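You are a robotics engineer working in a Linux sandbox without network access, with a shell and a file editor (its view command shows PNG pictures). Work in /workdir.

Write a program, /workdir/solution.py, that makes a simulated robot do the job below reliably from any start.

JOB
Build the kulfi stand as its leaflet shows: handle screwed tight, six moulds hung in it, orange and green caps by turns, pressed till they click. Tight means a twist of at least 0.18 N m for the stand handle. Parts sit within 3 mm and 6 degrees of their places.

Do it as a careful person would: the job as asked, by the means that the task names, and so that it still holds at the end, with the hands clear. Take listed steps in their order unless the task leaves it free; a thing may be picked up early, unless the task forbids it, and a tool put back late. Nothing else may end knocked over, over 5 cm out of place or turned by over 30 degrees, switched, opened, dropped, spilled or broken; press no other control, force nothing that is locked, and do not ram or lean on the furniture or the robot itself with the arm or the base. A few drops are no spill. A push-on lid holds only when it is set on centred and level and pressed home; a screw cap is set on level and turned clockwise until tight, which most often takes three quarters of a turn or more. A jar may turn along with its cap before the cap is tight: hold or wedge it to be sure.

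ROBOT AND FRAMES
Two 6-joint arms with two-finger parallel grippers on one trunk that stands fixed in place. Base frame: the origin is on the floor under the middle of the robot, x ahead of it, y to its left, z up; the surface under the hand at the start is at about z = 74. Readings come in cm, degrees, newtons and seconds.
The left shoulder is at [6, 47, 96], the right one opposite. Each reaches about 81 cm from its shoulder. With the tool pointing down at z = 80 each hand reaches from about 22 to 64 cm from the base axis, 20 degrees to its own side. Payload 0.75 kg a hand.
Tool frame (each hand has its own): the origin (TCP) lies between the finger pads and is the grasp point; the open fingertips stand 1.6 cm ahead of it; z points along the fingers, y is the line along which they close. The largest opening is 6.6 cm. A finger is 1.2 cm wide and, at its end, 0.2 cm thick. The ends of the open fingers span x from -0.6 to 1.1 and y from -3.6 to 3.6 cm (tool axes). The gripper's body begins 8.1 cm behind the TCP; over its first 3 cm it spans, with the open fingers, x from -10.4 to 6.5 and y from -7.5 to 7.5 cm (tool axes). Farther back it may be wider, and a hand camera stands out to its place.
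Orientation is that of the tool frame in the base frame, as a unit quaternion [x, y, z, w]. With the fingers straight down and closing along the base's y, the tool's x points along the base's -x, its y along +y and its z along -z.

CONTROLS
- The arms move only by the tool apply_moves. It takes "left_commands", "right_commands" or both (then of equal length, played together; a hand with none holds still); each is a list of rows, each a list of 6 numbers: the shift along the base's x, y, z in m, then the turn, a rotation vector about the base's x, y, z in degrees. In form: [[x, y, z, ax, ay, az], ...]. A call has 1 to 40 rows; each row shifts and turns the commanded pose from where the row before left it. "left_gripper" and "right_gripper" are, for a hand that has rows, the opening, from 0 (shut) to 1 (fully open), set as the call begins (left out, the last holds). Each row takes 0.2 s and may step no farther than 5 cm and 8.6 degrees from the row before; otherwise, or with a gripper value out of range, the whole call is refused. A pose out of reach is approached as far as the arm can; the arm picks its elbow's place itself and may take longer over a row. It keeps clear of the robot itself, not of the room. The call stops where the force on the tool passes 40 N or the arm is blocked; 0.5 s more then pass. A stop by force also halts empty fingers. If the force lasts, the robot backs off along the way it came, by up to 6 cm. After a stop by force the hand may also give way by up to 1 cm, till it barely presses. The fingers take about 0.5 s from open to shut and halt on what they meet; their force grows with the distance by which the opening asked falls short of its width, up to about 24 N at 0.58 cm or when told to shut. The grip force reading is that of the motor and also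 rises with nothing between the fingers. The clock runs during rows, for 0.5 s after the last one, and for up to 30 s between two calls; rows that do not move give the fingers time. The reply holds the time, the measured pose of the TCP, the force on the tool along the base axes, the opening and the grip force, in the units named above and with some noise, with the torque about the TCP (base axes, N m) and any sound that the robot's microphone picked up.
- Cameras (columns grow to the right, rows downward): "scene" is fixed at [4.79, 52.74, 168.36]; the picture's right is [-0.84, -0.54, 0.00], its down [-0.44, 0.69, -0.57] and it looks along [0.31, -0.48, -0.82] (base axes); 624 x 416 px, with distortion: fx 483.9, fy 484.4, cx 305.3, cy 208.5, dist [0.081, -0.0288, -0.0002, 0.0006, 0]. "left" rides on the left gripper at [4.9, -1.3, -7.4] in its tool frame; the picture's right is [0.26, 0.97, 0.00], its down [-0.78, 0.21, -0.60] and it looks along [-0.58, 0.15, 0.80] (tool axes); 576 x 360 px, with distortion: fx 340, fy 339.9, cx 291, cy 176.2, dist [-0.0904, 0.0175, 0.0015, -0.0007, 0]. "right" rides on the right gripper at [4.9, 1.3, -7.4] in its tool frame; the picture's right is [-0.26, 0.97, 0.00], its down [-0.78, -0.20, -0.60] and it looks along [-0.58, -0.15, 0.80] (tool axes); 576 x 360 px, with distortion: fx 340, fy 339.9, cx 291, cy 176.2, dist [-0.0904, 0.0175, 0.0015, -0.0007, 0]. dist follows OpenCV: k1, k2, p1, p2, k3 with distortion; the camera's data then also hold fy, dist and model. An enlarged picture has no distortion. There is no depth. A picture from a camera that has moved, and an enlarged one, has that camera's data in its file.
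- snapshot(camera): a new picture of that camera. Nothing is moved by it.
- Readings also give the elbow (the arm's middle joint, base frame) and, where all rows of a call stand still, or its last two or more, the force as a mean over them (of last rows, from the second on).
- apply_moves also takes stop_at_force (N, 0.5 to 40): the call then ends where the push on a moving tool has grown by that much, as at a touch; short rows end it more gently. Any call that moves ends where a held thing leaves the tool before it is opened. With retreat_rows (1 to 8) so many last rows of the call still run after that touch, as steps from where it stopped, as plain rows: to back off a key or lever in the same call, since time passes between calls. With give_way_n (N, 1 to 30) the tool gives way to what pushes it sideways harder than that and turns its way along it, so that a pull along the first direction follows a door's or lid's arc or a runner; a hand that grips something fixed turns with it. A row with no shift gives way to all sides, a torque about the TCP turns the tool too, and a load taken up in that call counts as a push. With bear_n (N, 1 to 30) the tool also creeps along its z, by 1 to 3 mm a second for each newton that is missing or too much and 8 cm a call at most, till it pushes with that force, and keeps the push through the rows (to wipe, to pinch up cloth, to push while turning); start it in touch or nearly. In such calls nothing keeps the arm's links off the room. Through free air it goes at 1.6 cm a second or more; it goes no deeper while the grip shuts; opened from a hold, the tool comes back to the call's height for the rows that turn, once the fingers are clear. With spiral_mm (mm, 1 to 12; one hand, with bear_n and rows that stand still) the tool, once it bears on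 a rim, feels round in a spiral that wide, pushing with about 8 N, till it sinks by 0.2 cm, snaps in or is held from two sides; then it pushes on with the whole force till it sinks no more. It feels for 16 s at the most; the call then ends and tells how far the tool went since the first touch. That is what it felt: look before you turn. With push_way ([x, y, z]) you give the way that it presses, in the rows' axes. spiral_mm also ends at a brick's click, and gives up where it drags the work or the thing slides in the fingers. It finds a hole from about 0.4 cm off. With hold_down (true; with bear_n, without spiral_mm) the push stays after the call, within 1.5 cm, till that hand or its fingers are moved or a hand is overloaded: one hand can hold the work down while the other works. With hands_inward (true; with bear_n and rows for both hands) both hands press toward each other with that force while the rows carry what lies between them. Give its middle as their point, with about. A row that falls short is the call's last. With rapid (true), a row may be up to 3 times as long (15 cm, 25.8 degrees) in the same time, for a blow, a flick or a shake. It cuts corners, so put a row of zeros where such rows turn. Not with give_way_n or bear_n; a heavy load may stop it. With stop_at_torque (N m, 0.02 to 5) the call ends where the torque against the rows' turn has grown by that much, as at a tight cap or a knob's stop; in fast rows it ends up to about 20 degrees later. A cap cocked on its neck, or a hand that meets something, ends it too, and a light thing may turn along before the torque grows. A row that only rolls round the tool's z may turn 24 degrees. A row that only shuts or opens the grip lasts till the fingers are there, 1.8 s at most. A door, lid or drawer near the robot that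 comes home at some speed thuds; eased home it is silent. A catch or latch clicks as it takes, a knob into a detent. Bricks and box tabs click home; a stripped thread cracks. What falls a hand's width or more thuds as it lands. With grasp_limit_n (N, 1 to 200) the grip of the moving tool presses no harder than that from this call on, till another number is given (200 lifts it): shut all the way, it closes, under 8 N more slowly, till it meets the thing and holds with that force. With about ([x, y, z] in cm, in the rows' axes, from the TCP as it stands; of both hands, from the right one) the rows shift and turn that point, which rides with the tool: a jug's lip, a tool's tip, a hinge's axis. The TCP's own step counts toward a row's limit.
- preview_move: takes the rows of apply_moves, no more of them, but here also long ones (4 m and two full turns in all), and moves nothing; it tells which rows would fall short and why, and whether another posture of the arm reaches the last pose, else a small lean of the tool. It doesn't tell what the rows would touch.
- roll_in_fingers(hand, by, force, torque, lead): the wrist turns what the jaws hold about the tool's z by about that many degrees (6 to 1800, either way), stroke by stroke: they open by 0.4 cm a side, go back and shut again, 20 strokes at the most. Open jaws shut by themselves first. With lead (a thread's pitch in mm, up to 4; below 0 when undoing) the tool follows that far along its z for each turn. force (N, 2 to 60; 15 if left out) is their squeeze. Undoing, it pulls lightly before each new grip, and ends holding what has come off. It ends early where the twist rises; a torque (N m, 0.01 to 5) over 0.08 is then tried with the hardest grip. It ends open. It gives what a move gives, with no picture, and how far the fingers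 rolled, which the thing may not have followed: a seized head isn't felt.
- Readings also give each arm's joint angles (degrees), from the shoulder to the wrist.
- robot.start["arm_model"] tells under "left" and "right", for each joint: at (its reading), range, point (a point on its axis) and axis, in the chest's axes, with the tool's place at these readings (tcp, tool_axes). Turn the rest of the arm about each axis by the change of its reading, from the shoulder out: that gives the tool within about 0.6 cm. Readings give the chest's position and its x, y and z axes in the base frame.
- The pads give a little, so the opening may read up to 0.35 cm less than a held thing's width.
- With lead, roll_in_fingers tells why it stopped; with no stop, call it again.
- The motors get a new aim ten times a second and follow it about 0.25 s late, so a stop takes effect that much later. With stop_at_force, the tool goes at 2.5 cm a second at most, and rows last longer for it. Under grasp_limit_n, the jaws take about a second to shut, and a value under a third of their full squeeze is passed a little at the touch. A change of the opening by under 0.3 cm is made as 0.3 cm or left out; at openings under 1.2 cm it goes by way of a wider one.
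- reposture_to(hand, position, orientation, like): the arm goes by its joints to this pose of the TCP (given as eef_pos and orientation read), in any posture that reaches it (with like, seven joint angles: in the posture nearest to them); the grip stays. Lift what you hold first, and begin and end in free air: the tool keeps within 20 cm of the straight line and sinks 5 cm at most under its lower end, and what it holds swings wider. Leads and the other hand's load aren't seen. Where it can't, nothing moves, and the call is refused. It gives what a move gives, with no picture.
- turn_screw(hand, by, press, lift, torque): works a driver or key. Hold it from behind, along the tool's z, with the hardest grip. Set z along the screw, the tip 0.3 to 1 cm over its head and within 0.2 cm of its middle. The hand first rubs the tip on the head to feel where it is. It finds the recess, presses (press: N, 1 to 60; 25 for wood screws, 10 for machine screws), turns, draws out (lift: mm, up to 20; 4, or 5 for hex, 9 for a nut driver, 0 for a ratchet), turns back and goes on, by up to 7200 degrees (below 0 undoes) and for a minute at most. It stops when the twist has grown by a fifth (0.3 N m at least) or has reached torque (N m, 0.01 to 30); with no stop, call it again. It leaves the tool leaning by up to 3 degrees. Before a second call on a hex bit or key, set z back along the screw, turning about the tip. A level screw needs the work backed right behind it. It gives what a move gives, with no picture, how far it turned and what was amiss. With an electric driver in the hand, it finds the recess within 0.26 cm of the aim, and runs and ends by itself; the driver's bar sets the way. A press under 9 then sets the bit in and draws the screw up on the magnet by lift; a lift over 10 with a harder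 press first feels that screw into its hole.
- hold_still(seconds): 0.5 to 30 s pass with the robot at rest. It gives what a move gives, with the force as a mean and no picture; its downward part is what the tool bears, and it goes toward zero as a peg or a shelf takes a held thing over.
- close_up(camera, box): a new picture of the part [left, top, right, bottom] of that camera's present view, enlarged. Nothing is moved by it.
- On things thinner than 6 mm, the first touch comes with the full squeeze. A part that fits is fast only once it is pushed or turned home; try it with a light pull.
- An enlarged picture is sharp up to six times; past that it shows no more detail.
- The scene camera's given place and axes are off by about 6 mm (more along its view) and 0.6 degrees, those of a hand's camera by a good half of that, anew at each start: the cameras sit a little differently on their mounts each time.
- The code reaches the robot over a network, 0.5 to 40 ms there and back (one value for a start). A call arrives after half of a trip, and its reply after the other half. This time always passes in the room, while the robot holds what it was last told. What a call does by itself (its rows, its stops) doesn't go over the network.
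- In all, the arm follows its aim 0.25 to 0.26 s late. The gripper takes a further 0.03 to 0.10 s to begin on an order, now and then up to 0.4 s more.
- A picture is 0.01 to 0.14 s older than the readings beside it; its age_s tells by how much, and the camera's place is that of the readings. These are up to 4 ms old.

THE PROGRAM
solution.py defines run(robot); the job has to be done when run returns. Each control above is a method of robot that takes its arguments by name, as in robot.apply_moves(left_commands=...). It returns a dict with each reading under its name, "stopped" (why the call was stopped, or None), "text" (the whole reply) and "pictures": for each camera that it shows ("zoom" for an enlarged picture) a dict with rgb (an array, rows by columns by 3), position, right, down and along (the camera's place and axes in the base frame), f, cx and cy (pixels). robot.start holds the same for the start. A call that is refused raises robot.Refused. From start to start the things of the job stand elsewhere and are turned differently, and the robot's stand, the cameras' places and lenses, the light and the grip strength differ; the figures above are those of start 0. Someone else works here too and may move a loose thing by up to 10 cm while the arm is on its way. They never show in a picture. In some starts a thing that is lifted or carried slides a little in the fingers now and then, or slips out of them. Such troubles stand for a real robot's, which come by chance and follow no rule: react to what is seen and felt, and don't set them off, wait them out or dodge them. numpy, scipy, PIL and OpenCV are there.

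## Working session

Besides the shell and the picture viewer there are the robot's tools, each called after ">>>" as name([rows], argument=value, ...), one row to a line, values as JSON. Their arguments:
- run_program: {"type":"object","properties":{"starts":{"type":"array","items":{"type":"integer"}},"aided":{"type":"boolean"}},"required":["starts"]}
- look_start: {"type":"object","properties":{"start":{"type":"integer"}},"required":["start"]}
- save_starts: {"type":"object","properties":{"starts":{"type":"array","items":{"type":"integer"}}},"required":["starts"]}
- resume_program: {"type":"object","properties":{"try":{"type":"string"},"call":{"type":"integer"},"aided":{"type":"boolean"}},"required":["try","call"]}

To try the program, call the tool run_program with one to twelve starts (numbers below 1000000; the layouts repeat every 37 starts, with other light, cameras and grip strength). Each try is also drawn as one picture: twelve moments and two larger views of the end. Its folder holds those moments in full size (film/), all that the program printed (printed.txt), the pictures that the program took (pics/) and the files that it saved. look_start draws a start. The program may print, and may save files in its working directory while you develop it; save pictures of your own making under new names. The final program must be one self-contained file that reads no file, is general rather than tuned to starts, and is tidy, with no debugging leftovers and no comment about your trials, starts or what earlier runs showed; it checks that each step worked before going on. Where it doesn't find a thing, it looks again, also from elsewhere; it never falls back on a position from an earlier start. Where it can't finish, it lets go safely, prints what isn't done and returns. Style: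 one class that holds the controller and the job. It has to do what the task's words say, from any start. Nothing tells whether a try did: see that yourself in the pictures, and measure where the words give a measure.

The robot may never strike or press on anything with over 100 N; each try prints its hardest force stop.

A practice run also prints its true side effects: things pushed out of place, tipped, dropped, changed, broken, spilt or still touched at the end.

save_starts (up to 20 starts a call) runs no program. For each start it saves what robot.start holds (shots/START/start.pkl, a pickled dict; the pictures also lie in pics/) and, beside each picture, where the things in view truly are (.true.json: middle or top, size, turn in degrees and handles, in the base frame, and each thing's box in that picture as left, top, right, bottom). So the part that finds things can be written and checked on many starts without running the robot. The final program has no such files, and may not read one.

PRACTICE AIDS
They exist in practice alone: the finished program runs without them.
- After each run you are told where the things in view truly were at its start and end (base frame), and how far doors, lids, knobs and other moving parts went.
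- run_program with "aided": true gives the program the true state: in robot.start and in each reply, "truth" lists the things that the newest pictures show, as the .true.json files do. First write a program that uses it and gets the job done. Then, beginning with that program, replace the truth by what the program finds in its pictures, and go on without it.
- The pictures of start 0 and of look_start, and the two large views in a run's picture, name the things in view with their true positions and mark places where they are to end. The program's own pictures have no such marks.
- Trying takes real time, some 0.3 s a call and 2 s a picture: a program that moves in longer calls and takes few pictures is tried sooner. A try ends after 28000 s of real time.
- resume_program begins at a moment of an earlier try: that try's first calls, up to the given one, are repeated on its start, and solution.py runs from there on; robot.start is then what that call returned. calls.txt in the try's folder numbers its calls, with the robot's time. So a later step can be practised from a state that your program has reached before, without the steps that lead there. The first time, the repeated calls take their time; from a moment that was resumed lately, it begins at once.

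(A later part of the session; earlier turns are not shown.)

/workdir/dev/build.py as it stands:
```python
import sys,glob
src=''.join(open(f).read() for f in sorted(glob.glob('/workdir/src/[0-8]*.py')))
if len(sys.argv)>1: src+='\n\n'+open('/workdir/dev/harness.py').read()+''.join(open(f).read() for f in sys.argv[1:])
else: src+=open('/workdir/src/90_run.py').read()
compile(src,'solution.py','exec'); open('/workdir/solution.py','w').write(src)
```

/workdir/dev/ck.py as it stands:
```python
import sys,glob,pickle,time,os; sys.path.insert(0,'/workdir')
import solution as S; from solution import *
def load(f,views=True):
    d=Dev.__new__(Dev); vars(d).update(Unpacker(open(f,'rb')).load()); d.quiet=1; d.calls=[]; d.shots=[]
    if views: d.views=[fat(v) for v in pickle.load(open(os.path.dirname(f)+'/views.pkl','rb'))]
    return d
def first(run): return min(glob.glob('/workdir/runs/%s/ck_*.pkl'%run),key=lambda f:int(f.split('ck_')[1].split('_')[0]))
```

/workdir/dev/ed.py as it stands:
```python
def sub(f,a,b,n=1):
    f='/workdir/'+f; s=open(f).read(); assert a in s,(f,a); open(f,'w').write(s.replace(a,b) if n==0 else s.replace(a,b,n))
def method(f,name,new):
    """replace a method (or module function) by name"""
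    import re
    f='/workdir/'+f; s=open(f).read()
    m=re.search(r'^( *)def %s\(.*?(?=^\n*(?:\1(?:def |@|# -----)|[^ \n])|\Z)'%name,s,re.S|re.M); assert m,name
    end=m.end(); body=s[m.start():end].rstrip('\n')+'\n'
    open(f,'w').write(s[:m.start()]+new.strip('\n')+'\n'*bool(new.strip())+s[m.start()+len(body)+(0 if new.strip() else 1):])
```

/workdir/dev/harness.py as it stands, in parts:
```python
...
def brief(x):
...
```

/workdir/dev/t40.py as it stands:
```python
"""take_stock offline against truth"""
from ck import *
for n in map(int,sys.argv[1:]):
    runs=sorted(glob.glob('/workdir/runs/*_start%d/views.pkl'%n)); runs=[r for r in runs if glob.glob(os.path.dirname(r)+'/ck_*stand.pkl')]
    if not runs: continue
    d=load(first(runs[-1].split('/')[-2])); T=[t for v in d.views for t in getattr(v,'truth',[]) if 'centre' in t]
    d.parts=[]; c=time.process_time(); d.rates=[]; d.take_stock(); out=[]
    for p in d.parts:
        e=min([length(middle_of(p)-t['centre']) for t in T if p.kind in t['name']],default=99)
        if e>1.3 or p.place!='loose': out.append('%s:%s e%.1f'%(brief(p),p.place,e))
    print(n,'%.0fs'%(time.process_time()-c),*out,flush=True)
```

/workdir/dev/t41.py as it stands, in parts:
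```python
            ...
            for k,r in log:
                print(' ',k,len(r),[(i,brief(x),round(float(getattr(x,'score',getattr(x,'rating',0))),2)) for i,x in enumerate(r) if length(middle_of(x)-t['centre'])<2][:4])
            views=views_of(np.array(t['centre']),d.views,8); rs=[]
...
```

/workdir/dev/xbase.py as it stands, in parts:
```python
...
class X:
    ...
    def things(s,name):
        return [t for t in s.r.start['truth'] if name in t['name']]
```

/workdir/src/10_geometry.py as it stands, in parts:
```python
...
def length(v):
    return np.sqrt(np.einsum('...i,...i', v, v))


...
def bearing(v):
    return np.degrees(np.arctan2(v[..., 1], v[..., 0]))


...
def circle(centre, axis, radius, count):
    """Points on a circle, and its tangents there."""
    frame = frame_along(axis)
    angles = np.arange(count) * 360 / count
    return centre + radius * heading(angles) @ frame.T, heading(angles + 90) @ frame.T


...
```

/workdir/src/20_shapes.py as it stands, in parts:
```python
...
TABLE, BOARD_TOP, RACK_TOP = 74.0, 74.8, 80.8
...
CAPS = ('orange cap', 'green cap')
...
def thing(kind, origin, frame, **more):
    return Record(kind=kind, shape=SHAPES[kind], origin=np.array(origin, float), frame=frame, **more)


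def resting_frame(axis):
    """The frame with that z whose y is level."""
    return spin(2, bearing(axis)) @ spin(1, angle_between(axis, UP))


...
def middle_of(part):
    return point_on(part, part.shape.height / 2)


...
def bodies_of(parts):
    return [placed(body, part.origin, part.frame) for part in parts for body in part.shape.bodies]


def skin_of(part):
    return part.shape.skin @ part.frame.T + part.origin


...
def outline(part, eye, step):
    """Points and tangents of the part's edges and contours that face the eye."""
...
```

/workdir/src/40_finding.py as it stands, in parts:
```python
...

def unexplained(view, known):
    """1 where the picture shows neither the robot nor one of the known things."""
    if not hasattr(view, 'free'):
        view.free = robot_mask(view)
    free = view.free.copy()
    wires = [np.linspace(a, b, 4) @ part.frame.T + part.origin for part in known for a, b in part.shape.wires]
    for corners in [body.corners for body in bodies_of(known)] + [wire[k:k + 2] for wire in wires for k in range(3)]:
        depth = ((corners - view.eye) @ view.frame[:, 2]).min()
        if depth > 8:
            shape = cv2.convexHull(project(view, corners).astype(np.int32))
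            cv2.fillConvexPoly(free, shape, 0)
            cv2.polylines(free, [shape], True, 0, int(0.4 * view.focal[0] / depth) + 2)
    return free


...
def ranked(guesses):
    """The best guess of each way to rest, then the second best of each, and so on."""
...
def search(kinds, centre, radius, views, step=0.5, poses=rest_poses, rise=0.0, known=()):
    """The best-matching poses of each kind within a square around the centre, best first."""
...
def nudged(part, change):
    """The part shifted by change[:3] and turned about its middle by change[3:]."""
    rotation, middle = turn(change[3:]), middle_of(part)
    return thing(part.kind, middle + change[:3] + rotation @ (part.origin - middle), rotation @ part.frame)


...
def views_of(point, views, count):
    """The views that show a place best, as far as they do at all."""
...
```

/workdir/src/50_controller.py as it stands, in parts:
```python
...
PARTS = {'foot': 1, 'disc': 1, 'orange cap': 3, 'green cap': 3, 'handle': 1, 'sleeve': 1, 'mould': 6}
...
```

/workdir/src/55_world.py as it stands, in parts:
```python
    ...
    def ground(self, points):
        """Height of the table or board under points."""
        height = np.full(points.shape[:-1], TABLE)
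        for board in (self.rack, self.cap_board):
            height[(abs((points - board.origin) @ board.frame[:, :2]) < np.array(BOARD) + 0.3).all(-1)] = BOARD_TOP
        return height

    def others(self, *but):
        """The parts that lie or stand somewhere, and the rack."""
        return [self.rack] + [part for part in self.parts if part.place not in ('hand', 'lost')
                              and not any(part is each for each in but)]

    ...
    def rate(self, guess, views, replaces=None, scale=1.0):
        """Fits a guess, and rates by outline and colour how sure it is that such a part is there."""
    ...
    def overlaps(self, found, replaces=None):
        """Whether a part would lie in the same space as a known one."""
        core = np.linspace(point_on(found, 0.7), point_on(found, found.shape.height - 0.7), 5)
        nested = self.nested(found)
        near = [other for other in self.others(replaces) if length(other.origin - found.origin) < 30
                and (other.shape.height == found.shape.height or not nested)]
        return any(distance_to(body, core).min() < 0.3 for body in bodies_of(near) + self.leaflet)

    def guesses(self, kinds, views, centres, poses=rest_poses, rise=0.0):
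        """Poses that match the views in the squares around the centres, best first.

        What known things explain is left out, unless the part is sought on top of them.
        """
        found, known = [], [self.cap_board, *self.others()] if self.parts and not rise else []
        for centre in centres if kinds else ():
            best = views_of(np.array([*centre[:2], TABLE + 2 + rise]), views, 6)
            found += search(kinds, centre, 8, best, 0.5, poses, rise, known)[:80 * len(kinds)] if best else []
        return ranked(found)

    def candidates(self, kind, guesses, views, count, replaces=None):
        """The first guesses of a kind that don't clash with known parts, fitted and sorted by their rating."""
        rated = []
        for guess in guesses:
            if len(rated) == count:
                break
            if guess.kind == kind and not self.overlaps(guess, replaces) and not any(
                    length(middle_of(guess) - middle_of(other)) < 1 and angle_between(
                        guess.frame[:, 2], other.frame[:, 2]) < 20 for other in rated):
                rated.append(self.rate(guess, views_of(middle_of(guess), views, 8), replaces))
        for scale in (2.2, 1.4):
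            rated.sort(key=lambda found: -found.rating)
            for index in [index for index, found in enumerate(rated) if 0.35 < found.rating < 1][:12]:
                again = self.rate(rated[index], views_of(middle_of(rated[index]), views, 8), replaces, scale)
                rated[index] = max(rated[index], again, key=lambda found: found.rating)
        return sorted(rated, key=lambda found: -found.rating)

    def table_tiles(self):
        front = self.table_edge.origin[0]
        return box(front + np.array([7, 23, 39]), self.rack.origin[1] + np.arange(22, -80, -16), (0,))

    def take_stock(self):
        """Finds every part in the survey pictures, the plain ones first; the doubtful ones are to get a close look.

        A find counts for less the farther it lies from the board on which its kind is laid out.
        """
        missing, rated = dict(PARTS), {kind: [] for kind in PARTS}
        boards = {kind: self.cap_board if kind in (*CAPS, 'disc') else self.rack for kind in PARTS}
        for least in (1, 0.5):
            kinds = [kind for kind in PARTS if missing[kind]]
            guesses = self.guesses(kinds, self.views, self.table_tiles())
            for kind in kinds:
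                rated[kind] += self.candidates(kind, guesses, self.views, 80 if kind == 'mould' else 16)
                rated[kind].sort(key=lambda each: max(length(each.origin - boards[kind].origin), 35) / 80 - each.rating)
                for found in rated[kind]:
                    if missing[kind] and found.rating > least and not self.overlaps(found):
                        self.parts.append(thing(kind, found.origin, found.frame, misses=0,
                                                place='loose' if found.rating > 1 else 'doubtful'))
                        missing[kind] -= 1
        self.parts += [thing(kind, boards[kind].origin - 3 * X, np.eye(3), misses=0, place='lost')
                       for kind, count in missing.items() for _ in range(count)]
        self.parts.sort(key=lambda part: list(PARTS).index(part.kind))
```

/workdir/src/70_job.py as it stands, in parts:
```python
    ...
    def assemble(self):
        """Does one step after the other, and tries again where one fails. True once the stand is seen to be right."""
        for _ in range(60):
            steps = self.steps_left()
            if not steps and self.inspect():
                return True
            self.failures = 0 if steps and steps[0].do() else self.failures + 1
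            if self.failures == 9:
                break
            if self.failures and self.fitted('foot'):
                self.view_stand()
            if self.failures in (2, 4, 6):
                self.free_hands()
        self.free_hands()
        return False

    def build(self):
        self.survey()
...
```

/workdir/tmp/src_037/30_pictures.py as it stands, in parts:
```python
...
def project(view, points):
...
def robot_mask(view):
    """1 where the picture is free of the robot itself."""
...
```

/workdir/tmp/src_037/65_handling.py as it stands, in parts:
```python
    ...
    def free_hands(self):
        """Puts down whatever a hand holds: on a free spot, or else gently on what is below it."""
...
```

```bash
cd /workdir/dev && cat > t42.py <<'E'
from ck import *
import cv2
n=int(sys.argv[1])
runs=sorted(glob.glob('/workdir/runs/*_start%d/views.pkl'%n)); runs=[r for r in runs if glob.glob(os.path.dirname(r)+'/ck_*stand.pkl')]
d=load(first(runs[-1].split('/')[-2])); T={tuple(t['centre']):t for v in d.views for t in getattr(v,'truth',[]) if 'centre' in t and 'mould' in t['name']}
_,o,f=pickle.load(open('/workdir/tmp/miss%d.pkl'%n,'rb')); m=thing('mould',o,f)
d.parts=[p for p in d.parts if p.place!='lost' and not(p.kind=='mould' and (length(middle_of(p)-middle_of(m))<3 or min(length(middle_of(p)-np.array(c)) for c in T)>2))]
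G=d.guesses(['mould'],d.views,d.table_tiles())
for r in sorted({g.rest for g in G}):
    print(r,' '.join('(%.0f,%.0f %s %.2f)'%(*middle_of(g)[:2],'B' if d.ground(middle_of(g)[None])[0]>74.1 else 'T',g.score) for g in [g for g in G if g.rest==r][:24]))
ims=[]
for v in views_of(middle_of(m),d.views,8):
    c=project(v,middle_of(m)).astype(int); im=np.pad(v.rgb,((80,80),(80,80),(0,0)))[c[1]:c[1]+160,c[0]:c[0]+160]
    ims.append(cv2.resize(im,(320,320),interpolation=cv2.INTER_CUBIC))
cv2.imwrite('/workdir/tmp/m%d.png'%n,np.vstack([np.hstack(ims[:4]),np.hstack(ims[4:8])])[...,::-1])
E
export OMP_NUM_THREADS=1 OPENBLAS_NUM_THREADS=1 && (python3 t42.py 19 > ../tmp/r1.txt & python3 t42.py 14 >../tmp/r2.txt; wait); cat ../tmp/r1.txt ../tmp/r2.txt; python3 -c "
import cv2,numpy as np
cv2.imwrite('/workdir/tmp/a.png',cv2.resize(np.vstack([cv2.imread('/workdir/tmp/m%d.png'%n) for n in (19,14)]),None,fx=.75,fy=.75))"
```

```text
('mould', 75.9, 80) (83,-34 T 0.24) (47,11 B 0.23) (83,-33 T 0.23) (86,-37 T 0.23) (58,-33 B 0.22) (58,-33 B 0.22) (53,14 B 0.22) (86,-37 T 0.22) (53,25 B 0.22) (77,29 B 0.21) (61,31 B 0.21) (84,-17 T 0.21) (64,29 B 0.21) (54,15 B 0.21) (83,-31 T 0.21) (48,-25 B 0.21) (87,3 T 0.21) (72,29 B 0.21) (84,-29 T 0.21) (61,29 B 0.21) (54,9 B 0.21) (69,28 B 0.21) (85,-1 T 0.21) (55,-25 B 0.21)
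('mould', 76.6, 78) (66,44 T 0.16) (85,-31 T 0.15) (83,-34 T 0.15) (67,46 T 0.15) (69,47 T 0.15) (85,-31 T 0.15) (87,-31 T 0.15) (87,-34 T 0.15) (83,-33 T 0.15) (84,-34 T 0.14) (87,-33 T 0.14) (70,44 T 0.14) (87,-30 T 0.14) (69,39 T 0.14) (62,-18 T 0.14) (61,-15 T 0.14) (84,-34 T 0.13) (49,50 T 0.13) (63,-16 T 0.13) (87,-27 T 0.13) (46,-48 B 0.13) (41,-46 T 0.13) (86,-37 T 0.13) (86,-31 T 0.13)
('mould', np.float64(78.3), 0) (86,-36 T 0.12) (47,48 T 0.11) (69,42 T 0.11) (65,43 T 0.10) (87,-33 T 0.10) (84,-26 T 0.10) (68,44 T 0.10) (82,-30 T 0.10) (86,-35 T 0.09) (82,-36 T 0.09) (72,44 T 0.09) (86,-28 T 0.09) (51,41 T 0.09) (83,-28 T 0.09) (87,-26 T 0.08) (86,-30 T 0.08) (59,-18 T 0.08) (85,3 T 0.08) (83,-52 T 0.08) (78,-30 B 0.08) (87,2 T 0.08) (85,-9 T 0.08) (53,40 T 0.08) (86,-30 T 0.08)
('mould', np.float64(79.3), 0) (67,42 T 0.11) (47,48 T 0.11) (83,-26 T 0.10) (46,49 T 0.10) (87,-11 T 0.10) (65,43 T 0.09) (84,-36 T 0.09) (83,-28 T 0.09) (80,-36 T 0.09) (50,41 T 0.09) (86,-33 T 0.09) (87,-16 T 0.09) (86,-28 T 0.09) (87,-19 T 0.09) (85,-30 T 0.08) (84,-16 T 0.08) (87,-26 T 0.08) (86,3 T 0.08) (85,-30 T 0.08) (87,-30 T 0.08) (68,44 T 0.08) (40,-42 T 0.08) (80,-32 T 0.08) (87,-23 T 0.07)
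('mould', 75.9, 80) (75,-20 T 0.24) (47,25 B 0.24) (48,-21 B 0.23) (39,26 B 0.23) (38,28 B 0.23) (75,-20 T 0.22) (39,26 B 0.21) (48,-26 B 0.21) (47,-24 B 0.21) (48,-21 B 0.21) (73,14 T 0.21) (47,-21 B 0.21) (51,-29 B 0.21) (50,-30 B 0.21) (45,-22 B 0.21) (45,-23 B 0.21) (60,25 B 0.21) (50,-29 B 0.21) (34,28 B 0.21) (41,40 B 0.20) (38,27 B 0.20) (51,-27 B 0.20) (48,-25 B 0.20) (61,25 B 0.20)
('mould', 76.6, 78) (74,-20 T 0.17) (45,-36 T 0.16) (77,-19 T 0.15) (74,-13 T 0.15) (62,63 T 0.14) (77,-16 T 0.14) (55,60 T 0.14) (75,-17 T 0.14) (45,-39 T 0.14) (77,-22 T 0.13) (29,-8 T 0.13) (55,-39 T 0.13) (61,-30 B 0.13) (43,-39 T 0.13) (74,-20 T 0.13) (57,62 T 0.13) (58,-39 T 0.13) (61,-39 T 0.13) (41,-39 T 0.13) (29,-14 T 0.13) (64,-30 B 0.13) (47,-39 T 0.13) (49,-39 T 0.13) (56,58 T 0.12)
('mould', np.float64(78.3), 0) (75,-23 T 0.15) (54,59 T 0.10) (31,-8 T 0.10) (35,-28 B 0.10) (76,11 T 0.10) (74,-21 T 0.10) (40,62 T 0.10) (57,58 T 0.09) (60,58 T 0.09) (57,61 T 0.09) (32,-19 T 0.09) (32,29 T 0.09) (42,7 T 0.09) (77,5 T 0.09) (76,3 T 0.08) (39,-39 T 0.08) (52,58 T 0.08) (76,13 T 0.08) (38,37 B 0.08) (74,16 T 0.08) (74,-17 T 0.08) (55,56 T 0.08) (42,53 T 0.08) (32,26 T 0.08)
('mould', np.float64(79.3), 0) (74,-23 T 0.11) (54,59 T 0.11) (77,-16 T 0.10) (54,60 T 0.10) (31,-9 T 0.09) (77,-21 T 0.09) (56,60 T 0.09) (75,14 T 0.09) (32,29 T 0.09) (73,-21 T 0.09) (31,-7 T 0.09) (39,-39 T 0.08) (39,63 T 0.08) (32,-19 T 0.08) (57,58 T 0.08) (76,11 T 0.08) (74,-12 T 0.08) (59,58 T 0.08) (38,37 B 0.08) (73,-17 T 0.08) (39,54 T 0.08) (43,54 T 0.08) (74,16 T 0.08) (73,17 T 0.08)
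```

View /workdir/tmp/a.png

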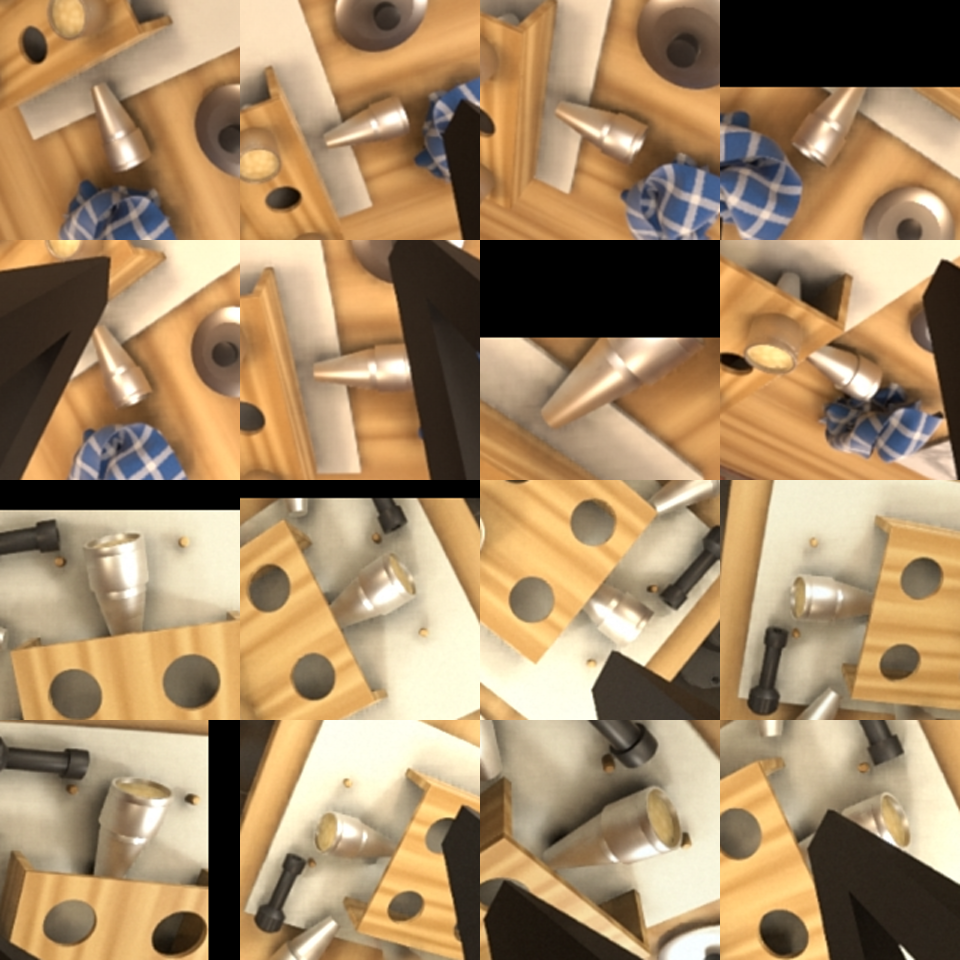

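```bash
cd /workdir && cat > tmp/e.py <<'E'
import sys; sys.path.insert(0,'dev')
from ed import *
sub('src/40_finding.py','''def unexplained(view, known):
    """1 where the picture shows neither the robot nor one of the known things."""
    if not hasattr(view, 'free'):
        view.free = robot_mask(view)
    free = view.free.copy()
    wires = [np.linspace(a, b, 4) @ part.frame.T + part.origin for part in known for a, b in part.shape.wires]
    for corners in [body.corners for body in bodies_of(known)] + [wire[k:k + 2] for wire in wires for k in range(3)]:
''','''def patches_of(parts):
    """Sets of corners whose hulls cover the parts' bodies and outlines."""
    wires = [np.linspace(a, b, 4) @ part.frame.T + part.origin for part in parts for a, b in part.shape.wires]
    return [body.corners for body in bodies_of(parts)] + [wire[k:k + 2] for wire in wires for k in range(3)]


def unexplained(view, known):
    """1 where the picture shows neither the robot nor one of the known patches."""
    if not hasattr(view, 'free'):
        view.free = robot_mask(view)
    free = view.free.copy()
    for corners in known:
''')
method('src/55_world.py','guesses','''    def guesses(self, kinds, views, centres, poses=rest_poses, rise=0.0):
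        """Poses that match the views in the squares around the centres, best first.

        What known things explain is left out, unless the part is sought on top of them.
        """
        found, known = [], [body.corners for body in self.leaflet]
        known += patches_of([self.cap_board, *self.others()]) if self.parts and not rise else []
        for centre in centres if kinds else ():
            best = views_of(np.array([*centre[:2], TABLE + 2 + rise]), views, 6)
            guesses = search(kinds, centre, 8, best, 0.5, poses, rise, known) if best else []
            found += ranked([guess for guess in guesses if guess.kind != 'mould'
                             or abs(self.height_of(guess) - rise) < 0.6])[:80 * len(kinds)]
        return ranked(found)
''')
sub('src/55_world.py','''    def others(self, *but):''','''    def height_of(self, part):
        """How far a part is above the table or board."""
        skin = skin_of(part)
        return (skin[:, 2] - self.ground(skin)).min()

    def others(self, *but):''')
method('src/55_world.py','candidates','''    def candidates(self, kind, guesses, views, count, replaces=None):
        """The first guesses of a kind that don't clash with known parts, fitted and sorted by their rating.

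        Doubtful ones are fitted again with more and with less freedom.
        """
        def rated(guess, scale=1.0):
            return self.rate(guess, views_of(middle_of(guess), views, 8), replaces, scale)

        tries = []
        for guess in guesses:
            if len(tries) < count and guess.kind == kind and not self.overlaps(guess, replaces) and not any(
                    length(middle_of(guess) - middle_of(found)) < 1 and found.rating > 1 for _, found in tries):
                tries.append((guess, rated(guess)))
        tries.sort(key=lambda pair: -pair[1].rating)
        again = [rated(start, scale) for guess, found in [pair for pair in tries if 0.35 < pair[1].rating < 1][:8]
                 for start, scale in ((guess, 0.6), (guess, 1.6), (found, 2.2))]
        return sorted([found for _, found in tries] + again, key=lambda found: -found.rating)
''')
E
python3 tmp/e.py && python3 dev/build.py dev/full.py && cd dev && export OMP_NUM_THREADS=1 OPENBLAS_NUM_THREADS=1 && (python3 t40.py 19 7 2 25 5 & python3 t40.py 14 21 8 0 16 26; wait)
```

```text
19 88s mould[75.14 15.78 79.75] t1.3:loose e1.3 mould[74.99 41.89 76.93] t97.4:doubtful e12.5
14 120s
7 70s mould[34.46 53.87 76.06] t83.8:doubtful e13.2
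21 99s mould[51.08 40.62 76.16] t86.2:doubtful e0.4
2 82s mould[49.4  12.91 75.96] t77.1:doubtful e0.6
8 55s
25 83s
0 74s
5 81s
16 79s
26 80s
```

```bash
cd /workdir/dev && export OMP_NUM_THREADS=1 OPENBLAS_NUM_THREADS=1 && sed -i "s/if length(middle_of(x)-t\['centre'\])<2\]\[:4\])/if length(middle_of(x)-t['centre'])<2][:5], [brief(x) for x in r[:3]] if k=='c' else '')/" t41.py && (python3 t41.py 19 > ../tmp/r1.txt & python3 t41.py 7 >../tmp/r2.txt; wait); cat ../tmp/r1.txt ../tmp/r2.txt | sed 's/np.float64//g; s/mould//g'
```

```text
19 missing [64.7, 34.8, 76.1] 90
  g 3719 [(12, '[65.64 34.36 75.9 ] t80.0', 0.19), (56, '[65.64 33.86 75.9 ] t80.0', 0.17), (168, '[65.64 35.86 75.9 ] t80.0', 0.15), (188, '[66.14 34.36 75.9 ] t80.0', 0.15), (285, '[64.64 34.36 76.6 ] t78.0', 0.11)] 
  c 104 [(9, '[64.91 34.25 76.03] t93.5 s0.30 r0.67 d0.09', 0.67), (10, '[64.98 34.31 76.  ] t96.1 s0.30 r0.67 d0.09', 0.67), (11, '[64.86 34.25 76.08] t93.5 s0.30 r0.67 d0.09', 0.67), (12, '[64.91 34.25 76.08] t93.8 s0.30 r0.66 d0.09', 0.66), (13, '[65.05 34.26 75.97] t92.2 s0.29 r0.66 d0.09', 0.66)] ['[74.9  23.87 79.91] t0.8 s0.64 r1.43 d0.11', '[75.14 15.78 79.75] t1.3 s0.61 r1.35 d0.07', '[58.89 23.86 79.88] t0.3 s0.59 r1.33 d0.04']
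  g 1680 [(5, '[64.64 34.36 76.6 ] t78.0', 0.12), (24, '[65.64 34.36 75.9 ] t80.0', 0.18), (57, '[64.64 33.86 76.6 ] t78.0', 0.1), (68, '[65.64 33.86 75.9 ] t80.0', 0.16), (241, '[64.14 33.86 76.6 ] t78.0', 0.07)] 
  c 104 [(0, '[64.47 34.24 76.49] t86.4 s0.31 r0.70 d0.07', 0.7), (1, '[64.48 34.22 76.46] t85.8 s0.31 r0.70 d0.07', 0.7), (2, '[64.47 34.27 76.51] t87.8 s0.30 r0.68 d0.08', 0.68), (3, '[64.91 34.25 76.03] t93.5 s0.30 r0.67 d0.09', 0.67), (4, '[64.98 34.31 76.  ] t96.1 s0.30 r0.67 d0.09', 0.67)] ['[64.47 34.24 76.49] t86.4 s0.31 r0.70 d0.07', '[64.48 34.22 76.46] t85.8 s0.31 r0.70 d0.07', '[64.47 34.27 76.51] t87.8 s0.30 r0.68 d0.08']
  best [(0.0, (0.3), 0.98, 410, 60, '[65.1  34.26 75.98] t99.1 s0.30 r0.00 d0.10'), ((0.67), (0.3), 0.91, 461, 90, '[64.91 34.27 76.06] t94.7 s0.30 r0.67 d0.09'), ((0.66), (0.3), 0.87, 453, 105, '[64.82 34.26 76.12] t94.0 s0.30 r0.66 d0.09')]
7 missing [38.8, 19.3, 75.7] 77
  g 3677 [(1, '[38.6 18.3 75.9] t80.0', 0.23), (76, '[39.1 18.8 75.9] t80.0', 0.17), (173, '[38.1 18.8 76.6] t78.0', 0.13), (332, '[39.6 18.8 75.9] t80.0', 0.13), (345, '[38.1 18.8 76.6] t78.0', 0.11)] 
  c 104 [(21, '[37.96 18.76 76.42] t72.9 s0.26 r0.58 d0.09', 0.58), (22, '[37.99 18.72 76.32] t74.0 s0.26 r0.58 d0.10', 0.58), (24, '[37.98 18.75 76.37] t74.2 s0.26 r0.58 d0.10', 0.58), (27, '[38.06 18.64 76.01] t75.9 s0.25 r0.56 d0.10', 0.56), (42, '[39.05 18.4  75.85] t83.0 s0.19 r0.43 d0.06', 0.43)] ['[36.78 39.36 80.2 ] t0.5 s0.75 r1.66 d0.04', '[44.49 31.13 80.11] t0.8 s0.67 r1.50 d0.05', '[45.39 45.3  79.57] t0.3 s0.64 r1.43 d0.05']
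  g 1680 [(0, '[38.6 18.3 75.9] t80.0', 0.23), (49, '[38.6 18.8 76.6] t78.0', 0.12), (60, '[39.1 18.8 75.9] t80.0', 0.16), (193, '[38.1 18.8 76.6] t78.0', 0.09), (616, '[38.6 17.8 75.9] t80.0', 0.08)] 
  c 104 [(5, '[39.88 18.63 76.19] t73.3 s0.29 r0.65 d0.08', 0.65), (6, '[39.87 18.71 76.39] t72.8 s0.29 r0.65 d0.08', 0.65), (7, '[39.88 18.66 76.26] t73.4 s0.29 r0.65 d0.08', 0.65), (10, '[37.97 18.77 76.46] t71.9 s0.28 r0.63 d0.07', 0.63), (12, '[37.97 18.76 76.45] t72.1 s0.28 r0.62 d0.07', 0.62)] ['[34.46 53.87 76.06] t83.8 s0.31 r0.68 d0.20', '[34.49 53.85 75.93] t83.7 s0.31 r0.67 d0.16', '[33.17 53.14 76.23] t82.9 s0.30 r0.66 d0.12']
  best [((1.02), (0.46), 1.0, 519, 285, '[39.14 18.58 75.85] t77.0 s0.46 r1.02 d0.05'), ((1.01), (0.45), 1.0, 518, 270, '[39.14 18.58 75.85] t76.9 s0.45 r1.01 d0.05'), ((0.68), (0.3), 0.98, 533, 300, '[39.85 18.73 76.42] t73.7 s0.30 r0.68 d0.07')]
```

```bash
cd /workdir/dev && cat > t43.py <<'E'
from ck import *
import cv2
rows=[]
for n,c in ((19,(65.6,34.3,76)),(7,(39,18.6,76))):
    runs=sorted(glob.glob('/workdir/runs/*_start%d/views.pkl'%n)); runs=[r for r in runs if glob.glob(os.path.dirname(r)+'/ck_*stand.pkl')]
    d=load(first(runs[-1].split('/')[-2])); d.rates=[]; c=np.array(c)
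    d.parts=[p for p in d.parts if p.place!='lost' and length(middle_of(p)-c)>3]
    G=[g for g in d.guesses(['mould'],d.views,[c]) if length(middle_of(g)-c)<2][:3]; views=views_of(c,d.views,8); R=[]
    for g in G:
        print(n,'guess',brief(g),round(bearing(g.frame[:,2])),round(g.score,2))
        for sc in (.15,.3,.6,1,1.6):
            x=d.rate(g,views,None,sc); print('    ',sc,brief(x),round(bearing(x.frame[:,2]))); R.append(x)
    ims=[]
    for v in views[:4]:
        p=project(v,c).astype(int); im=cv2.resize(np.pad(v.rgb,((60,60),(60,60),(0,0)))[p[1]:p[1]+120,p[0]:p[0]+120],(360,360),interpolation=cv2.INTER_CUBIC)
        for x,col in ((G[0],(0,0,255)),(max(R,key=lambda x:x.support),(0,255,0))):
            for q in (project(v,outline(x,v.eye,.4)[0])-p+60.5)*3: cv2.circle(im,tuple(int(a) for a in q),1,col,-1)
        ims.append(im)
    rows.append(np.hstack(ims))
cv2.imwrite('/workdir/tmp/a.png',np.vstack(rows)[...,::-1])
E
python3 t43.py | sed 's/mould//'
```

```text
19 guess [65.6 34.3 75.9] t80.0 108 0.19
     0.15 [65.55 34.31 75.84] t80.8 s0.23 r0.51 d0.05 106
     0.3 [65.18 34.33 75.73] t83.2 s0.24 r0.54 d0.07 105
     0.6 [64.99 34.34 75.89] t86.0 s0.27 r0.60 d0.08 103
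     1 [64.89 34.25 76.04] t93.3 s0.30 r0.67 d0.09 94
     1.6 [64.89 34.25 76.07] t93.6 s0.30 r0.66 d0.09 93
19 guess [64.6 34.3 76.6] t78.0 96 0.12
     0.15 [64.57 34.36 76.51] t81.1 s0.27 r0.60 d0.05 96
     0.3 [64.54 34.31 76.51] t86.0 s0.30 r0.67 d0.07 99
     0.6 [64.49 34.29 76.5 ] t87.5 s0.30 r0.67 d0.07 99
     1 [64.59 34.25 76.38] t90.2 s0.28 r0.62 d0.09 97
     1.6 [64.72 34.26 76.23] t92.5 s0.28 r0.62 d0.09 95
19 guess [66.6 34.3 75.9] t80.0 120 0.15
     0.15 [66.53 34.25 75.84] t79.5 s0.16 r0.36 d0.05 121
     0.3 [66.36 34.17 75.75] t75.7 s0.20 r0.44 d0.08 121
     0.6 [66.08 34.22 75.88] t71.9 s0.20 r0.45 d0.11 122
     1 [65.51 34.53 75.45] t87.8 s0.28 r0.62 d0.09 97
     1.6 [65.19 34.26 75.84] t93.2 s0.30 r0.67 d0.09 91
7 guess [39.5 18.6 75.9] t80.0 -96 0.22
     0.15 [39.44 18.6  75.92] t79.2 s0.29 r0.65 d0.04 -95
     0.3 [39.38 18.59 75.92] t78.2 s0.30 r0.68 d0.05 -95
     0.6 [39.15 18.57 75.85] t76.8 s0.44 r0.98 d0.05 -90
     1 [39.15 18.57 75.85] t76.8 s0.44 r0.99 d0.05 -90
     1.6 [39.14 18.57 75.85] t76.8 s0.44 r0.99 d0.05 -90
7 guess [39.5 18.6 76.6] t78.0 -96 0.12
     0.15 [39.44 18.69 76.44] t79.0 s0.26 r0.57 d0.04 -96
     0.3 [39.43 18.74 76.29] t80.1 s0.29 r0.64 d0.06 -95
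     0.6 [39.14 18.58 75.88] t76.8 s0.44 r0.99 d0.05 -90
     1 [39.86 18.72 76.4 ] t73.0 s0.30 r0.68 d0.07 -86
     1.6 [39.86 18.73 76.41] t73.0 s0.30 r0.67 d0.07 -86
7 guess [38.  18.6 76.6] t78.0 -96 0.1
     0.15 [37.99 18.7  76.52] t77.4 s0.25 r0.55 d0.04 -98
     0.3 [37.99 18.75 76.47] t75.4 s0.26 r0.58 d0.06 -99
     0.6 [37.96 18.77 76.46] t73.9 s0.26 r0.59 d0.07 -100
     1 [37.96 18.77 76.45] t72.4 s0.28 r0.63 d0.07 -100
     1.6 [37.96 18.77 76.45] t72.0 s0.28 r0.62 d0.07 -101
```

View /workdir/tmp/a.png

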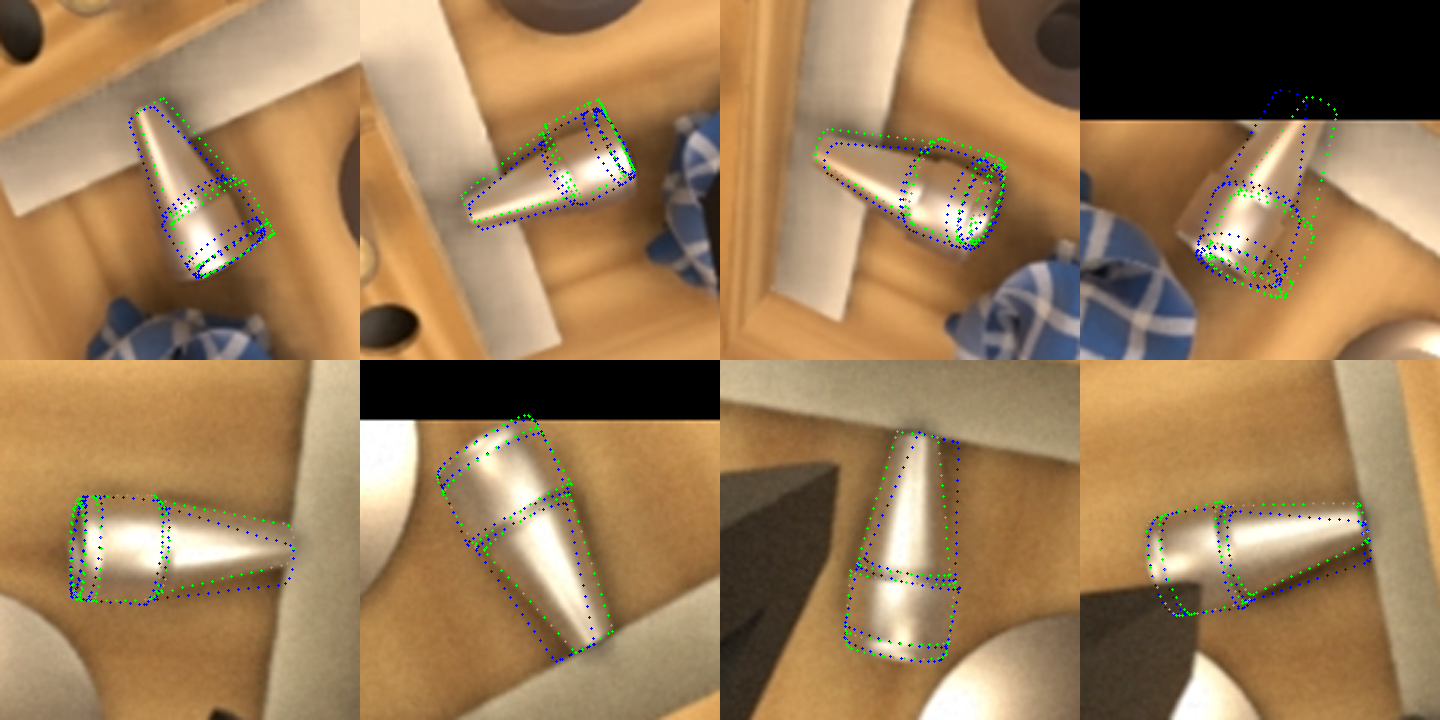

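```bash
cd /workdir && cat > tmp/e.py <<'E'
import sys; sys.path.insert(0,'dev')
from ed import *
method('src/55_world.py','candidates','''    def candidates(self, kind, guesses, views, count, replaces=None):
        """The first guesses of a kind that don't clash with known parts, fitted; the best at each place, best first.

        Doubtful ones are fitted again from either side, since a highlight or a shadow may pass for an edge.
        """
        def rated(guess, aside=0.0, scale=1.0):
            guess = nudged(guess, np.r_[aside * resting_frame(guess.frame[:, 2])[:, 1], 0, 0, 0])
            return self.rate(guess, views_of(middle_of(guess), views, 8), replaces, scale)

        tries = []
        for guess in guesses:
            if len(tries) < count and guess.kind == kind and not self.overlaps(guess, replaces) and not any(
                    length(middle_of(guess) - middle_of(found)) < 2 and found.rating > 1 for _, found in tries):
                tries.append((guess, rated(guess)))
        tries.sort(key=lambda pair: -pair[1].rating)
        again = [rated(*start) for guess, found in [pair for pair in tries if 0.35 < pair[1].rating < 1][:10]
                 for start in ((guess, -0.55, 0.6), (guess, 0.55, 0.6), (found, -0.8, 0.4), (found, 0.8, 0.4),
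                               (found, 0, 2.2))]
        finds = sorted([found for _, found in tries] + again, key=lambda found: -found.rating)
        middles = np.array([middle_of(found) for found in finds])
        return [found for k, found in enumerate(finds) if (length(middles[:k] - middles[k]) > 2).all()]
''')
method('src/55_world.py','take_stock','''    def take_stock(self):
        """Finds the parts in the survey pictures: first the plain ones, then doubtful ones, which get a close look.

        A find counts for less the farther it lies from the board on which its kind is laid out.
        """
        missing = dict(PARTS)
        boards = {kind: self.cap_board if kind in (*CAPS, 'disc') else self.rack for kind in PARTS}
        for least in (1, 0.5):
            kinds = [kind for kind in PARTS if missing[kind]]
            guesses = self.guesses(kinds, self.views, self.table_tiles())
            for kind in kinds:
                finds = self.candidates(kind, guesses, self.views, 60 if kind == 'mould' else 16)
                finds.sort(key=lambda each: max(length(each.origin - boards[kind].origin), 30) / 80 - each.rating)
                for found in finds[:missing[kind] + 4]:
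                    if missing[kind] and found.rating > least and not self.overlaps(found):
                        part = thing(kind, found.origin, found.frame, misses=0, place='loose')
                        if found.rating <= 1:
                            self.confirm(part)
                        if part.place != 'lost':
                            self.parts.append(part)
                            missing[kind] -= 1
        self.parts += [thing(kind, boards[kind].origin - 3 * X, np.eye(3), misses=0, place='lost')
                       for kind, count in missing.items() for _ in range(count)]
        self.parts.sort(key=lambda part: list(PARTS).index(part.kind))
''')
E
python3 tmp/e.py && python3 dev/build.py dev/full.py && cd dev && cat > t40.py <<'E'
"""take_stock offline against truth"""
from ck import *
for n in map(int,sys.argv[1:]):
    runs=sorted(glob.glob('/workdir/runs/*_start%d/views.pkl'%n)); runs=[r for r in runs if glob.glob(os.path.dirname(r)+'/ck_*stand.pkl')]
    if not runs: continue
    d=load(first(runs[-1].split('/')[-2])); T=[t for v in d.views for t in getattr(v,'truth',[]) if 'centre' in t]
    d.parts=[]; c=time.process_time(); d.rates=[]; out=[]
    err=lambda p:min([length(middle_of(p)-t['centre']) for t in T if p.kind in t['name']],default=99)
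    def confirm(p):
        out.append('?%s e%.1f'%(brief(p),err(p)))
        if err(p)>2: p.place='lost'
    d.confirm=confirm; d.take_stock()
    for p in d.parts:
        if err(p)>1.5 or p.place!='loose': out.append('%s:%s e%.1f'%(brief(p),p.place,err(p)))
    print(n,'%.0fs'%(time.process_time()-c),*out,flush=True)
E
export OMP_NUM_THREADS=1 OPENBLAS_NUM_THREADS=1 && (python3 t40.py 19 7 2 25 5 3 & python3 t40.py 14 21 8 0 16 26; wait)
```

```text
19 89s
14 107s
7 97s ?mould[39.13 18.57 75.9 ] t76.6 e0.8
21 119s ?mould[51.09 40.62 76.14] t86.3 e0.4
2 98s ?mould[49.4  12.92 75.97] t77.2 e0.6
8 74s
0 60s
25 93s
16 58s
5 61s
26 91s
3 76s ?orange cap[ 37.11 -11.93  75.37] t9.1 e0.4
```

```bash
cd /workdir && cat > tmp/e.py <<'E'
import sys; sys.path.insert(0,'dev')
from ed import *
sub('src/70_job.py','''            if self.failures in (2, 4, 6):
                self.free_hands()
''','''            if self.failures in (2, 4, 6):
                self.free_hands()
            for part in steps[0].parts if steps and self.failures in (3, 6) else ():
                if part.place in ('loose', 'confirmed'):
                    part.place = 'doubtful'
''')
E
python3 tmp/e.py && python3 dev/build.py dev/full.py && cat dev/harness.py | head -120; ./s 1 30 32; cp -r src tmp/src_039
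```

```text
import pickle,time,traceback,os,glob,sys
np.set_printoptions(precision=2,suppress=True,linewidth=200)
def slim(v): return Record(**{k:(cv2.imencode('.png',x)[1] if k=='rgb' and x.ndim==3 else x) for k,x in vars(v).items() if k not in('lab','features','maps','free')})
def fat(v): v.rgb=cv2.imdecode(v.rgb,cv2.IMREAD_COLOR); return v
class Packer(pickle.Pickler):
    def persistent_id(s,o):
        for k,v in SHAPES.items():
            if o is v: return k
class Unpacker(pickle.Unpickler):
    def persistent_load(s,k): return SHAPES[k]
def brief(x):
    if isinstance(x,Record):
        if hasattr(x,'take'): return 'plan(%.2f %s -> %s)'%(x.cost,brief(x.take),brief(x.put))
        if hasattr(x,'laden'): return 'visit(%s lean%.0f tilt%.0f az%.0f c%.2f o%.1f)'%(x.arm.name,angle_between(x.hold.frame[:,2],-UP)*np.sign(x.hold.frame[0,2]),angle_between(x.frame[:,2],-UP),bearing(x.frame[:,0]),x.cost,x.opening)
        if hasattr(x,'side') and hasattr(x,'aim'): return x.name
        if hasattr(x,'rgb'): return 'pic%d'%getattr(x,'n',0)
        if hasattr(x,'kind'): return '%s%s t%.1f'%(x.kind,middle_of(x),tilt_of(x))+''.join(' %s%.2f'%(k[0],getattr(x,k)) for k in('support','rating','doubt') if hasattr(x,k))
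    if isinstance(x,(list,tuple)): return '['+', '.join(map(brief,x[:2]))+(' ..%d'%len(x) if len(x)>2 else '')+']'
    if isinstance(x,np.ndarray): return str(x) if x.size<=6 else '*'
    return '%.2f'%x if isinstance(x,float) else str(x)
class Dev(KulfiBuilder):
    failures=0; limit=2000; rates=[]
    def __init__(s,robot):
        s.calls=[]; s.shots=[]; s.t0=time.time(); s.n=0; s.now=robot.start['time_s']; s.depth=0; s.quiet=0; s.latest=[]
        super().__init__(robot)
    def call(s,control,**kw):
        r=super().call(control,**kw); s.n+=1; s.now=r.get('time_s',s.now)
        s.calls.append(dict(n=s.n,control=control,kw={k:v for k,v in kw.items() if 'commands' not in k},reply={k:v for k,v in r.items() if k not in('pictures','truth')},aims=[a.aim.copy() for a in s.arms],qs=[a.q.copy() for a in s.arms]))
        if r.get('truth') and r.get('pictures'): s.latest=r['truth']
        if control=='preview_move':
            if 'fall short' in r['text']: s.say('PREVIEW',r['text'][:200])
            return r
        if 'out of reach' in r['text']: s.say('SHORT',[l for l in r['text'].split('\n') if 'out of reach' in l][0])
        if r.get('stopped'): s.say('STOPPED',control,r['stopped'])
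        if control=='reposture_to' and s.n>10: s.say('resync',kw['hand'])
        if s.n>s.limit or time.process_time()>1100: raise RuntimeError('too many calls or cpu')
        ex=[l for l in r['text'].split('\n') if l.strip() and l.split(':')[0] not in r and control not in('snapshot','close_up') and 'allow' not in l and not l.startswith('Moved')]
        if ex: s.say('TEXT',control,ex)
        if r.get('heard'): s.say('HEARD',r['heard'])
        return r
    def say(s,*a): print('[%d %.0fs]'%(s.n,s.now)+' '*s.depth,*[brief(x) for x in a],flush=True)
    def tru(s,p):
        T=[t for t in s.latest if 'centre' in t and p.kind in t['name']]
        return min(T,key=lambda t:length(middle_of(p)-t['centre'])) if T else dict(centre=[np.nan]*3,tilt=np.nan,yaw=np.nan)
    def off(s,p): t=s.tru(p); return 'off%s tilt%s'%(middle_of(p)-t['centre'],t['tilt'])
    def picture(s,arm,zoom=None):
        v=super().picture(arm,zoom); v.n=s.n; v.truth=s.latest
        w=slim(v); w.model=[(p.kind,p.origin.copy(),p.frame.copy(),p.place) for p in s.parts]+[(a.held.kind,*[getattr(carried(a.hold,*s.tool(a)),k) for k in('origin','frame')],'held') for a in s.arms if a.held]
        s.shots.append(w); return v
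    def rate(s,guess,views,replaces=None,scale=1):
        f=KulfiBuilder.rate(s,guess,views,replaces,scale); T=[t for v in views for t in getattr(v,'truth',[]) if 'centre' in t and f.kind in t['name']]
        e=min([middle_of(f)-t['centre'] for t in T],key=length,default=np.full(3,99.))
        if f.rating>.3: s.rates.append((s.n,f.kind,tilt_of(f),f.support,f.rating,f.evidence,len(views),sys._getframe(1).f_code.co_name,e,None,f.doubt))
        if not s.quiet: s.say('rate',f,'n%d'%f.evidence,e)
        return f
    def checkpoint(s,name):
        state={k:v for k,v in vars(s).items() if k not in('robot','calls','shots','views','reply','t0','lenses')}
        state['lenses']={k:slim(v) for k,v in s.lenses.items()}
        if not os.path.exists('views.pkl'): pickle.dump([slim(v) for v in s.views],open('views.pkl','wb'))
        Packer(open('ck_%d_%s.pkl'%(s.n,name),'wb')).dump(state); s.say('CHECKPOINT',name)
    def restore(s):
        if s.now<5: return None
        best=[]
        for f in glob.glob('/workdir/runs/*/ck_*.pkl'):
            if os.path.dirname(f)==os.getcwd(): continue
            try: st=Unpacker(open(f,'rb')).load()
            except Exception: continue
            best.append((abs(st['now']-s.now)+sum(abs(a.q-b.q).sum() for a,b in zip(st['arms'],s.arms))-1e-9*os.path.getmtime(f),f))
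        f=min(best)[1]; vars(s).update(Unpacker(open(f,'rb')).load()); s.views=[fat(v) for v in pickle.load(open(os.path.dirname(f)+'/views.pkl','rb'))]
        for v in s.lenses.values(): fat(v)
        s.note(s.robot.start); s.depth=0; s.say('RESTORED',f); return f.split('_')[-1][:-4]
    def save(s):
        pickle.dump(dict(rates=s.rates,calls=s.calls,shots=s.shots,errors=[a.errors for a in s.arms],scenery=s.scenery,start={k:v for k,v in s.robot.start.items() if k!='pictures'}),open('log.pkl','wb'))
def traced(name,enter=False):
    def method(s,*a,**kw):
        if enter and not s.quiet: s.say('>',name,*a)
        s.depth+=enter; s.quiet+=name in QUIET
        try: r=getattr(KulfiBuilder,name)(s,*a,**kw)
        finally: s.depth-=enter; s.quiet-=name in QUIET
        if not s.quiet and not(name in FAILS and r): s.say(name,*([] if enter or name in BARE else a),'=',r,*([s.off(r)] if isinstance(r,Record) and hasattr(r,'support') and hasattr(r,'kind') else []))
        return r
    if hasattr(KulfiBuilder,name): setattr(Dev,name,method)
QUIET=('take_stock','candidates','plan_move','plan_clearing'); FAILS=('suits','travel','glide','settle_at','still_holds'); BARE=('plan_clearing','plan_move','measure_stand','sight','rate','measure_hold','plan_transfer','lift','bring','choose_site','plan_slide','candidates','search_for','look_at','confirm','slip_over','check_seat','grip','press_home','press_from_above','sinks_over','suits')
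for n in ('search_stand','measure_hold','plan_transfer','lift','bring','sight','confirm','look_at','release','measure_stand','slip_over','search_for','tighten','grip','check_seat','plan_nudge','plan_slide','choose_site','press_home','press_from_above','sinks_over','inspect')+FAILS+QUIET: traced(n)
for n in ('take','fetch','set_down','put','nudge','put_aside','place_foot','thread','screw_handle','hang_mould','cap_mould'): traced(n,True)
def run(robot):
    d=Dev(robot)
    try: experiment(d)
    except Exception: print("\n".join(traceback.format_exc().split("\n")[-14:]))
    d.say('real %.0f s, cpu %.0f s, %d MB'%(time.time()-d.t0,time.process_time(),__import__('resource').getrusage(0).ru_maxrss/1024)); d.save(); print('\n'*3000)
_fit=fit
def fit(*a,**kw):
    f=_fit(*a,**kw)
    if sys._getframe(1).f_code.co_name=='measure_stand' and f.kind!='mould': print('      stand fit s%.2f n%d views%d'%(f.support,f.evidence,len(a[1])))
    return f
    d=load(first('%s_start%d'%(runs[-1],n)),False); d.__class__=Sim; d.verbose=verbose; d.quiet=0; d.depth=0; d.log=[]; d.failures=0; d.said=''
                               ~~~~^^^^
IndexError: list index out of range
    d=load(first('%s_start%d'%(runs[-1],n)),False); d.__class__=Sim; d.verbose=verbose; d.quiet=0; d.depth=0; d.log=[]; d.failures=0; d.said=''
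                               ~~~~^^^^
IndexError: list index out of range
```

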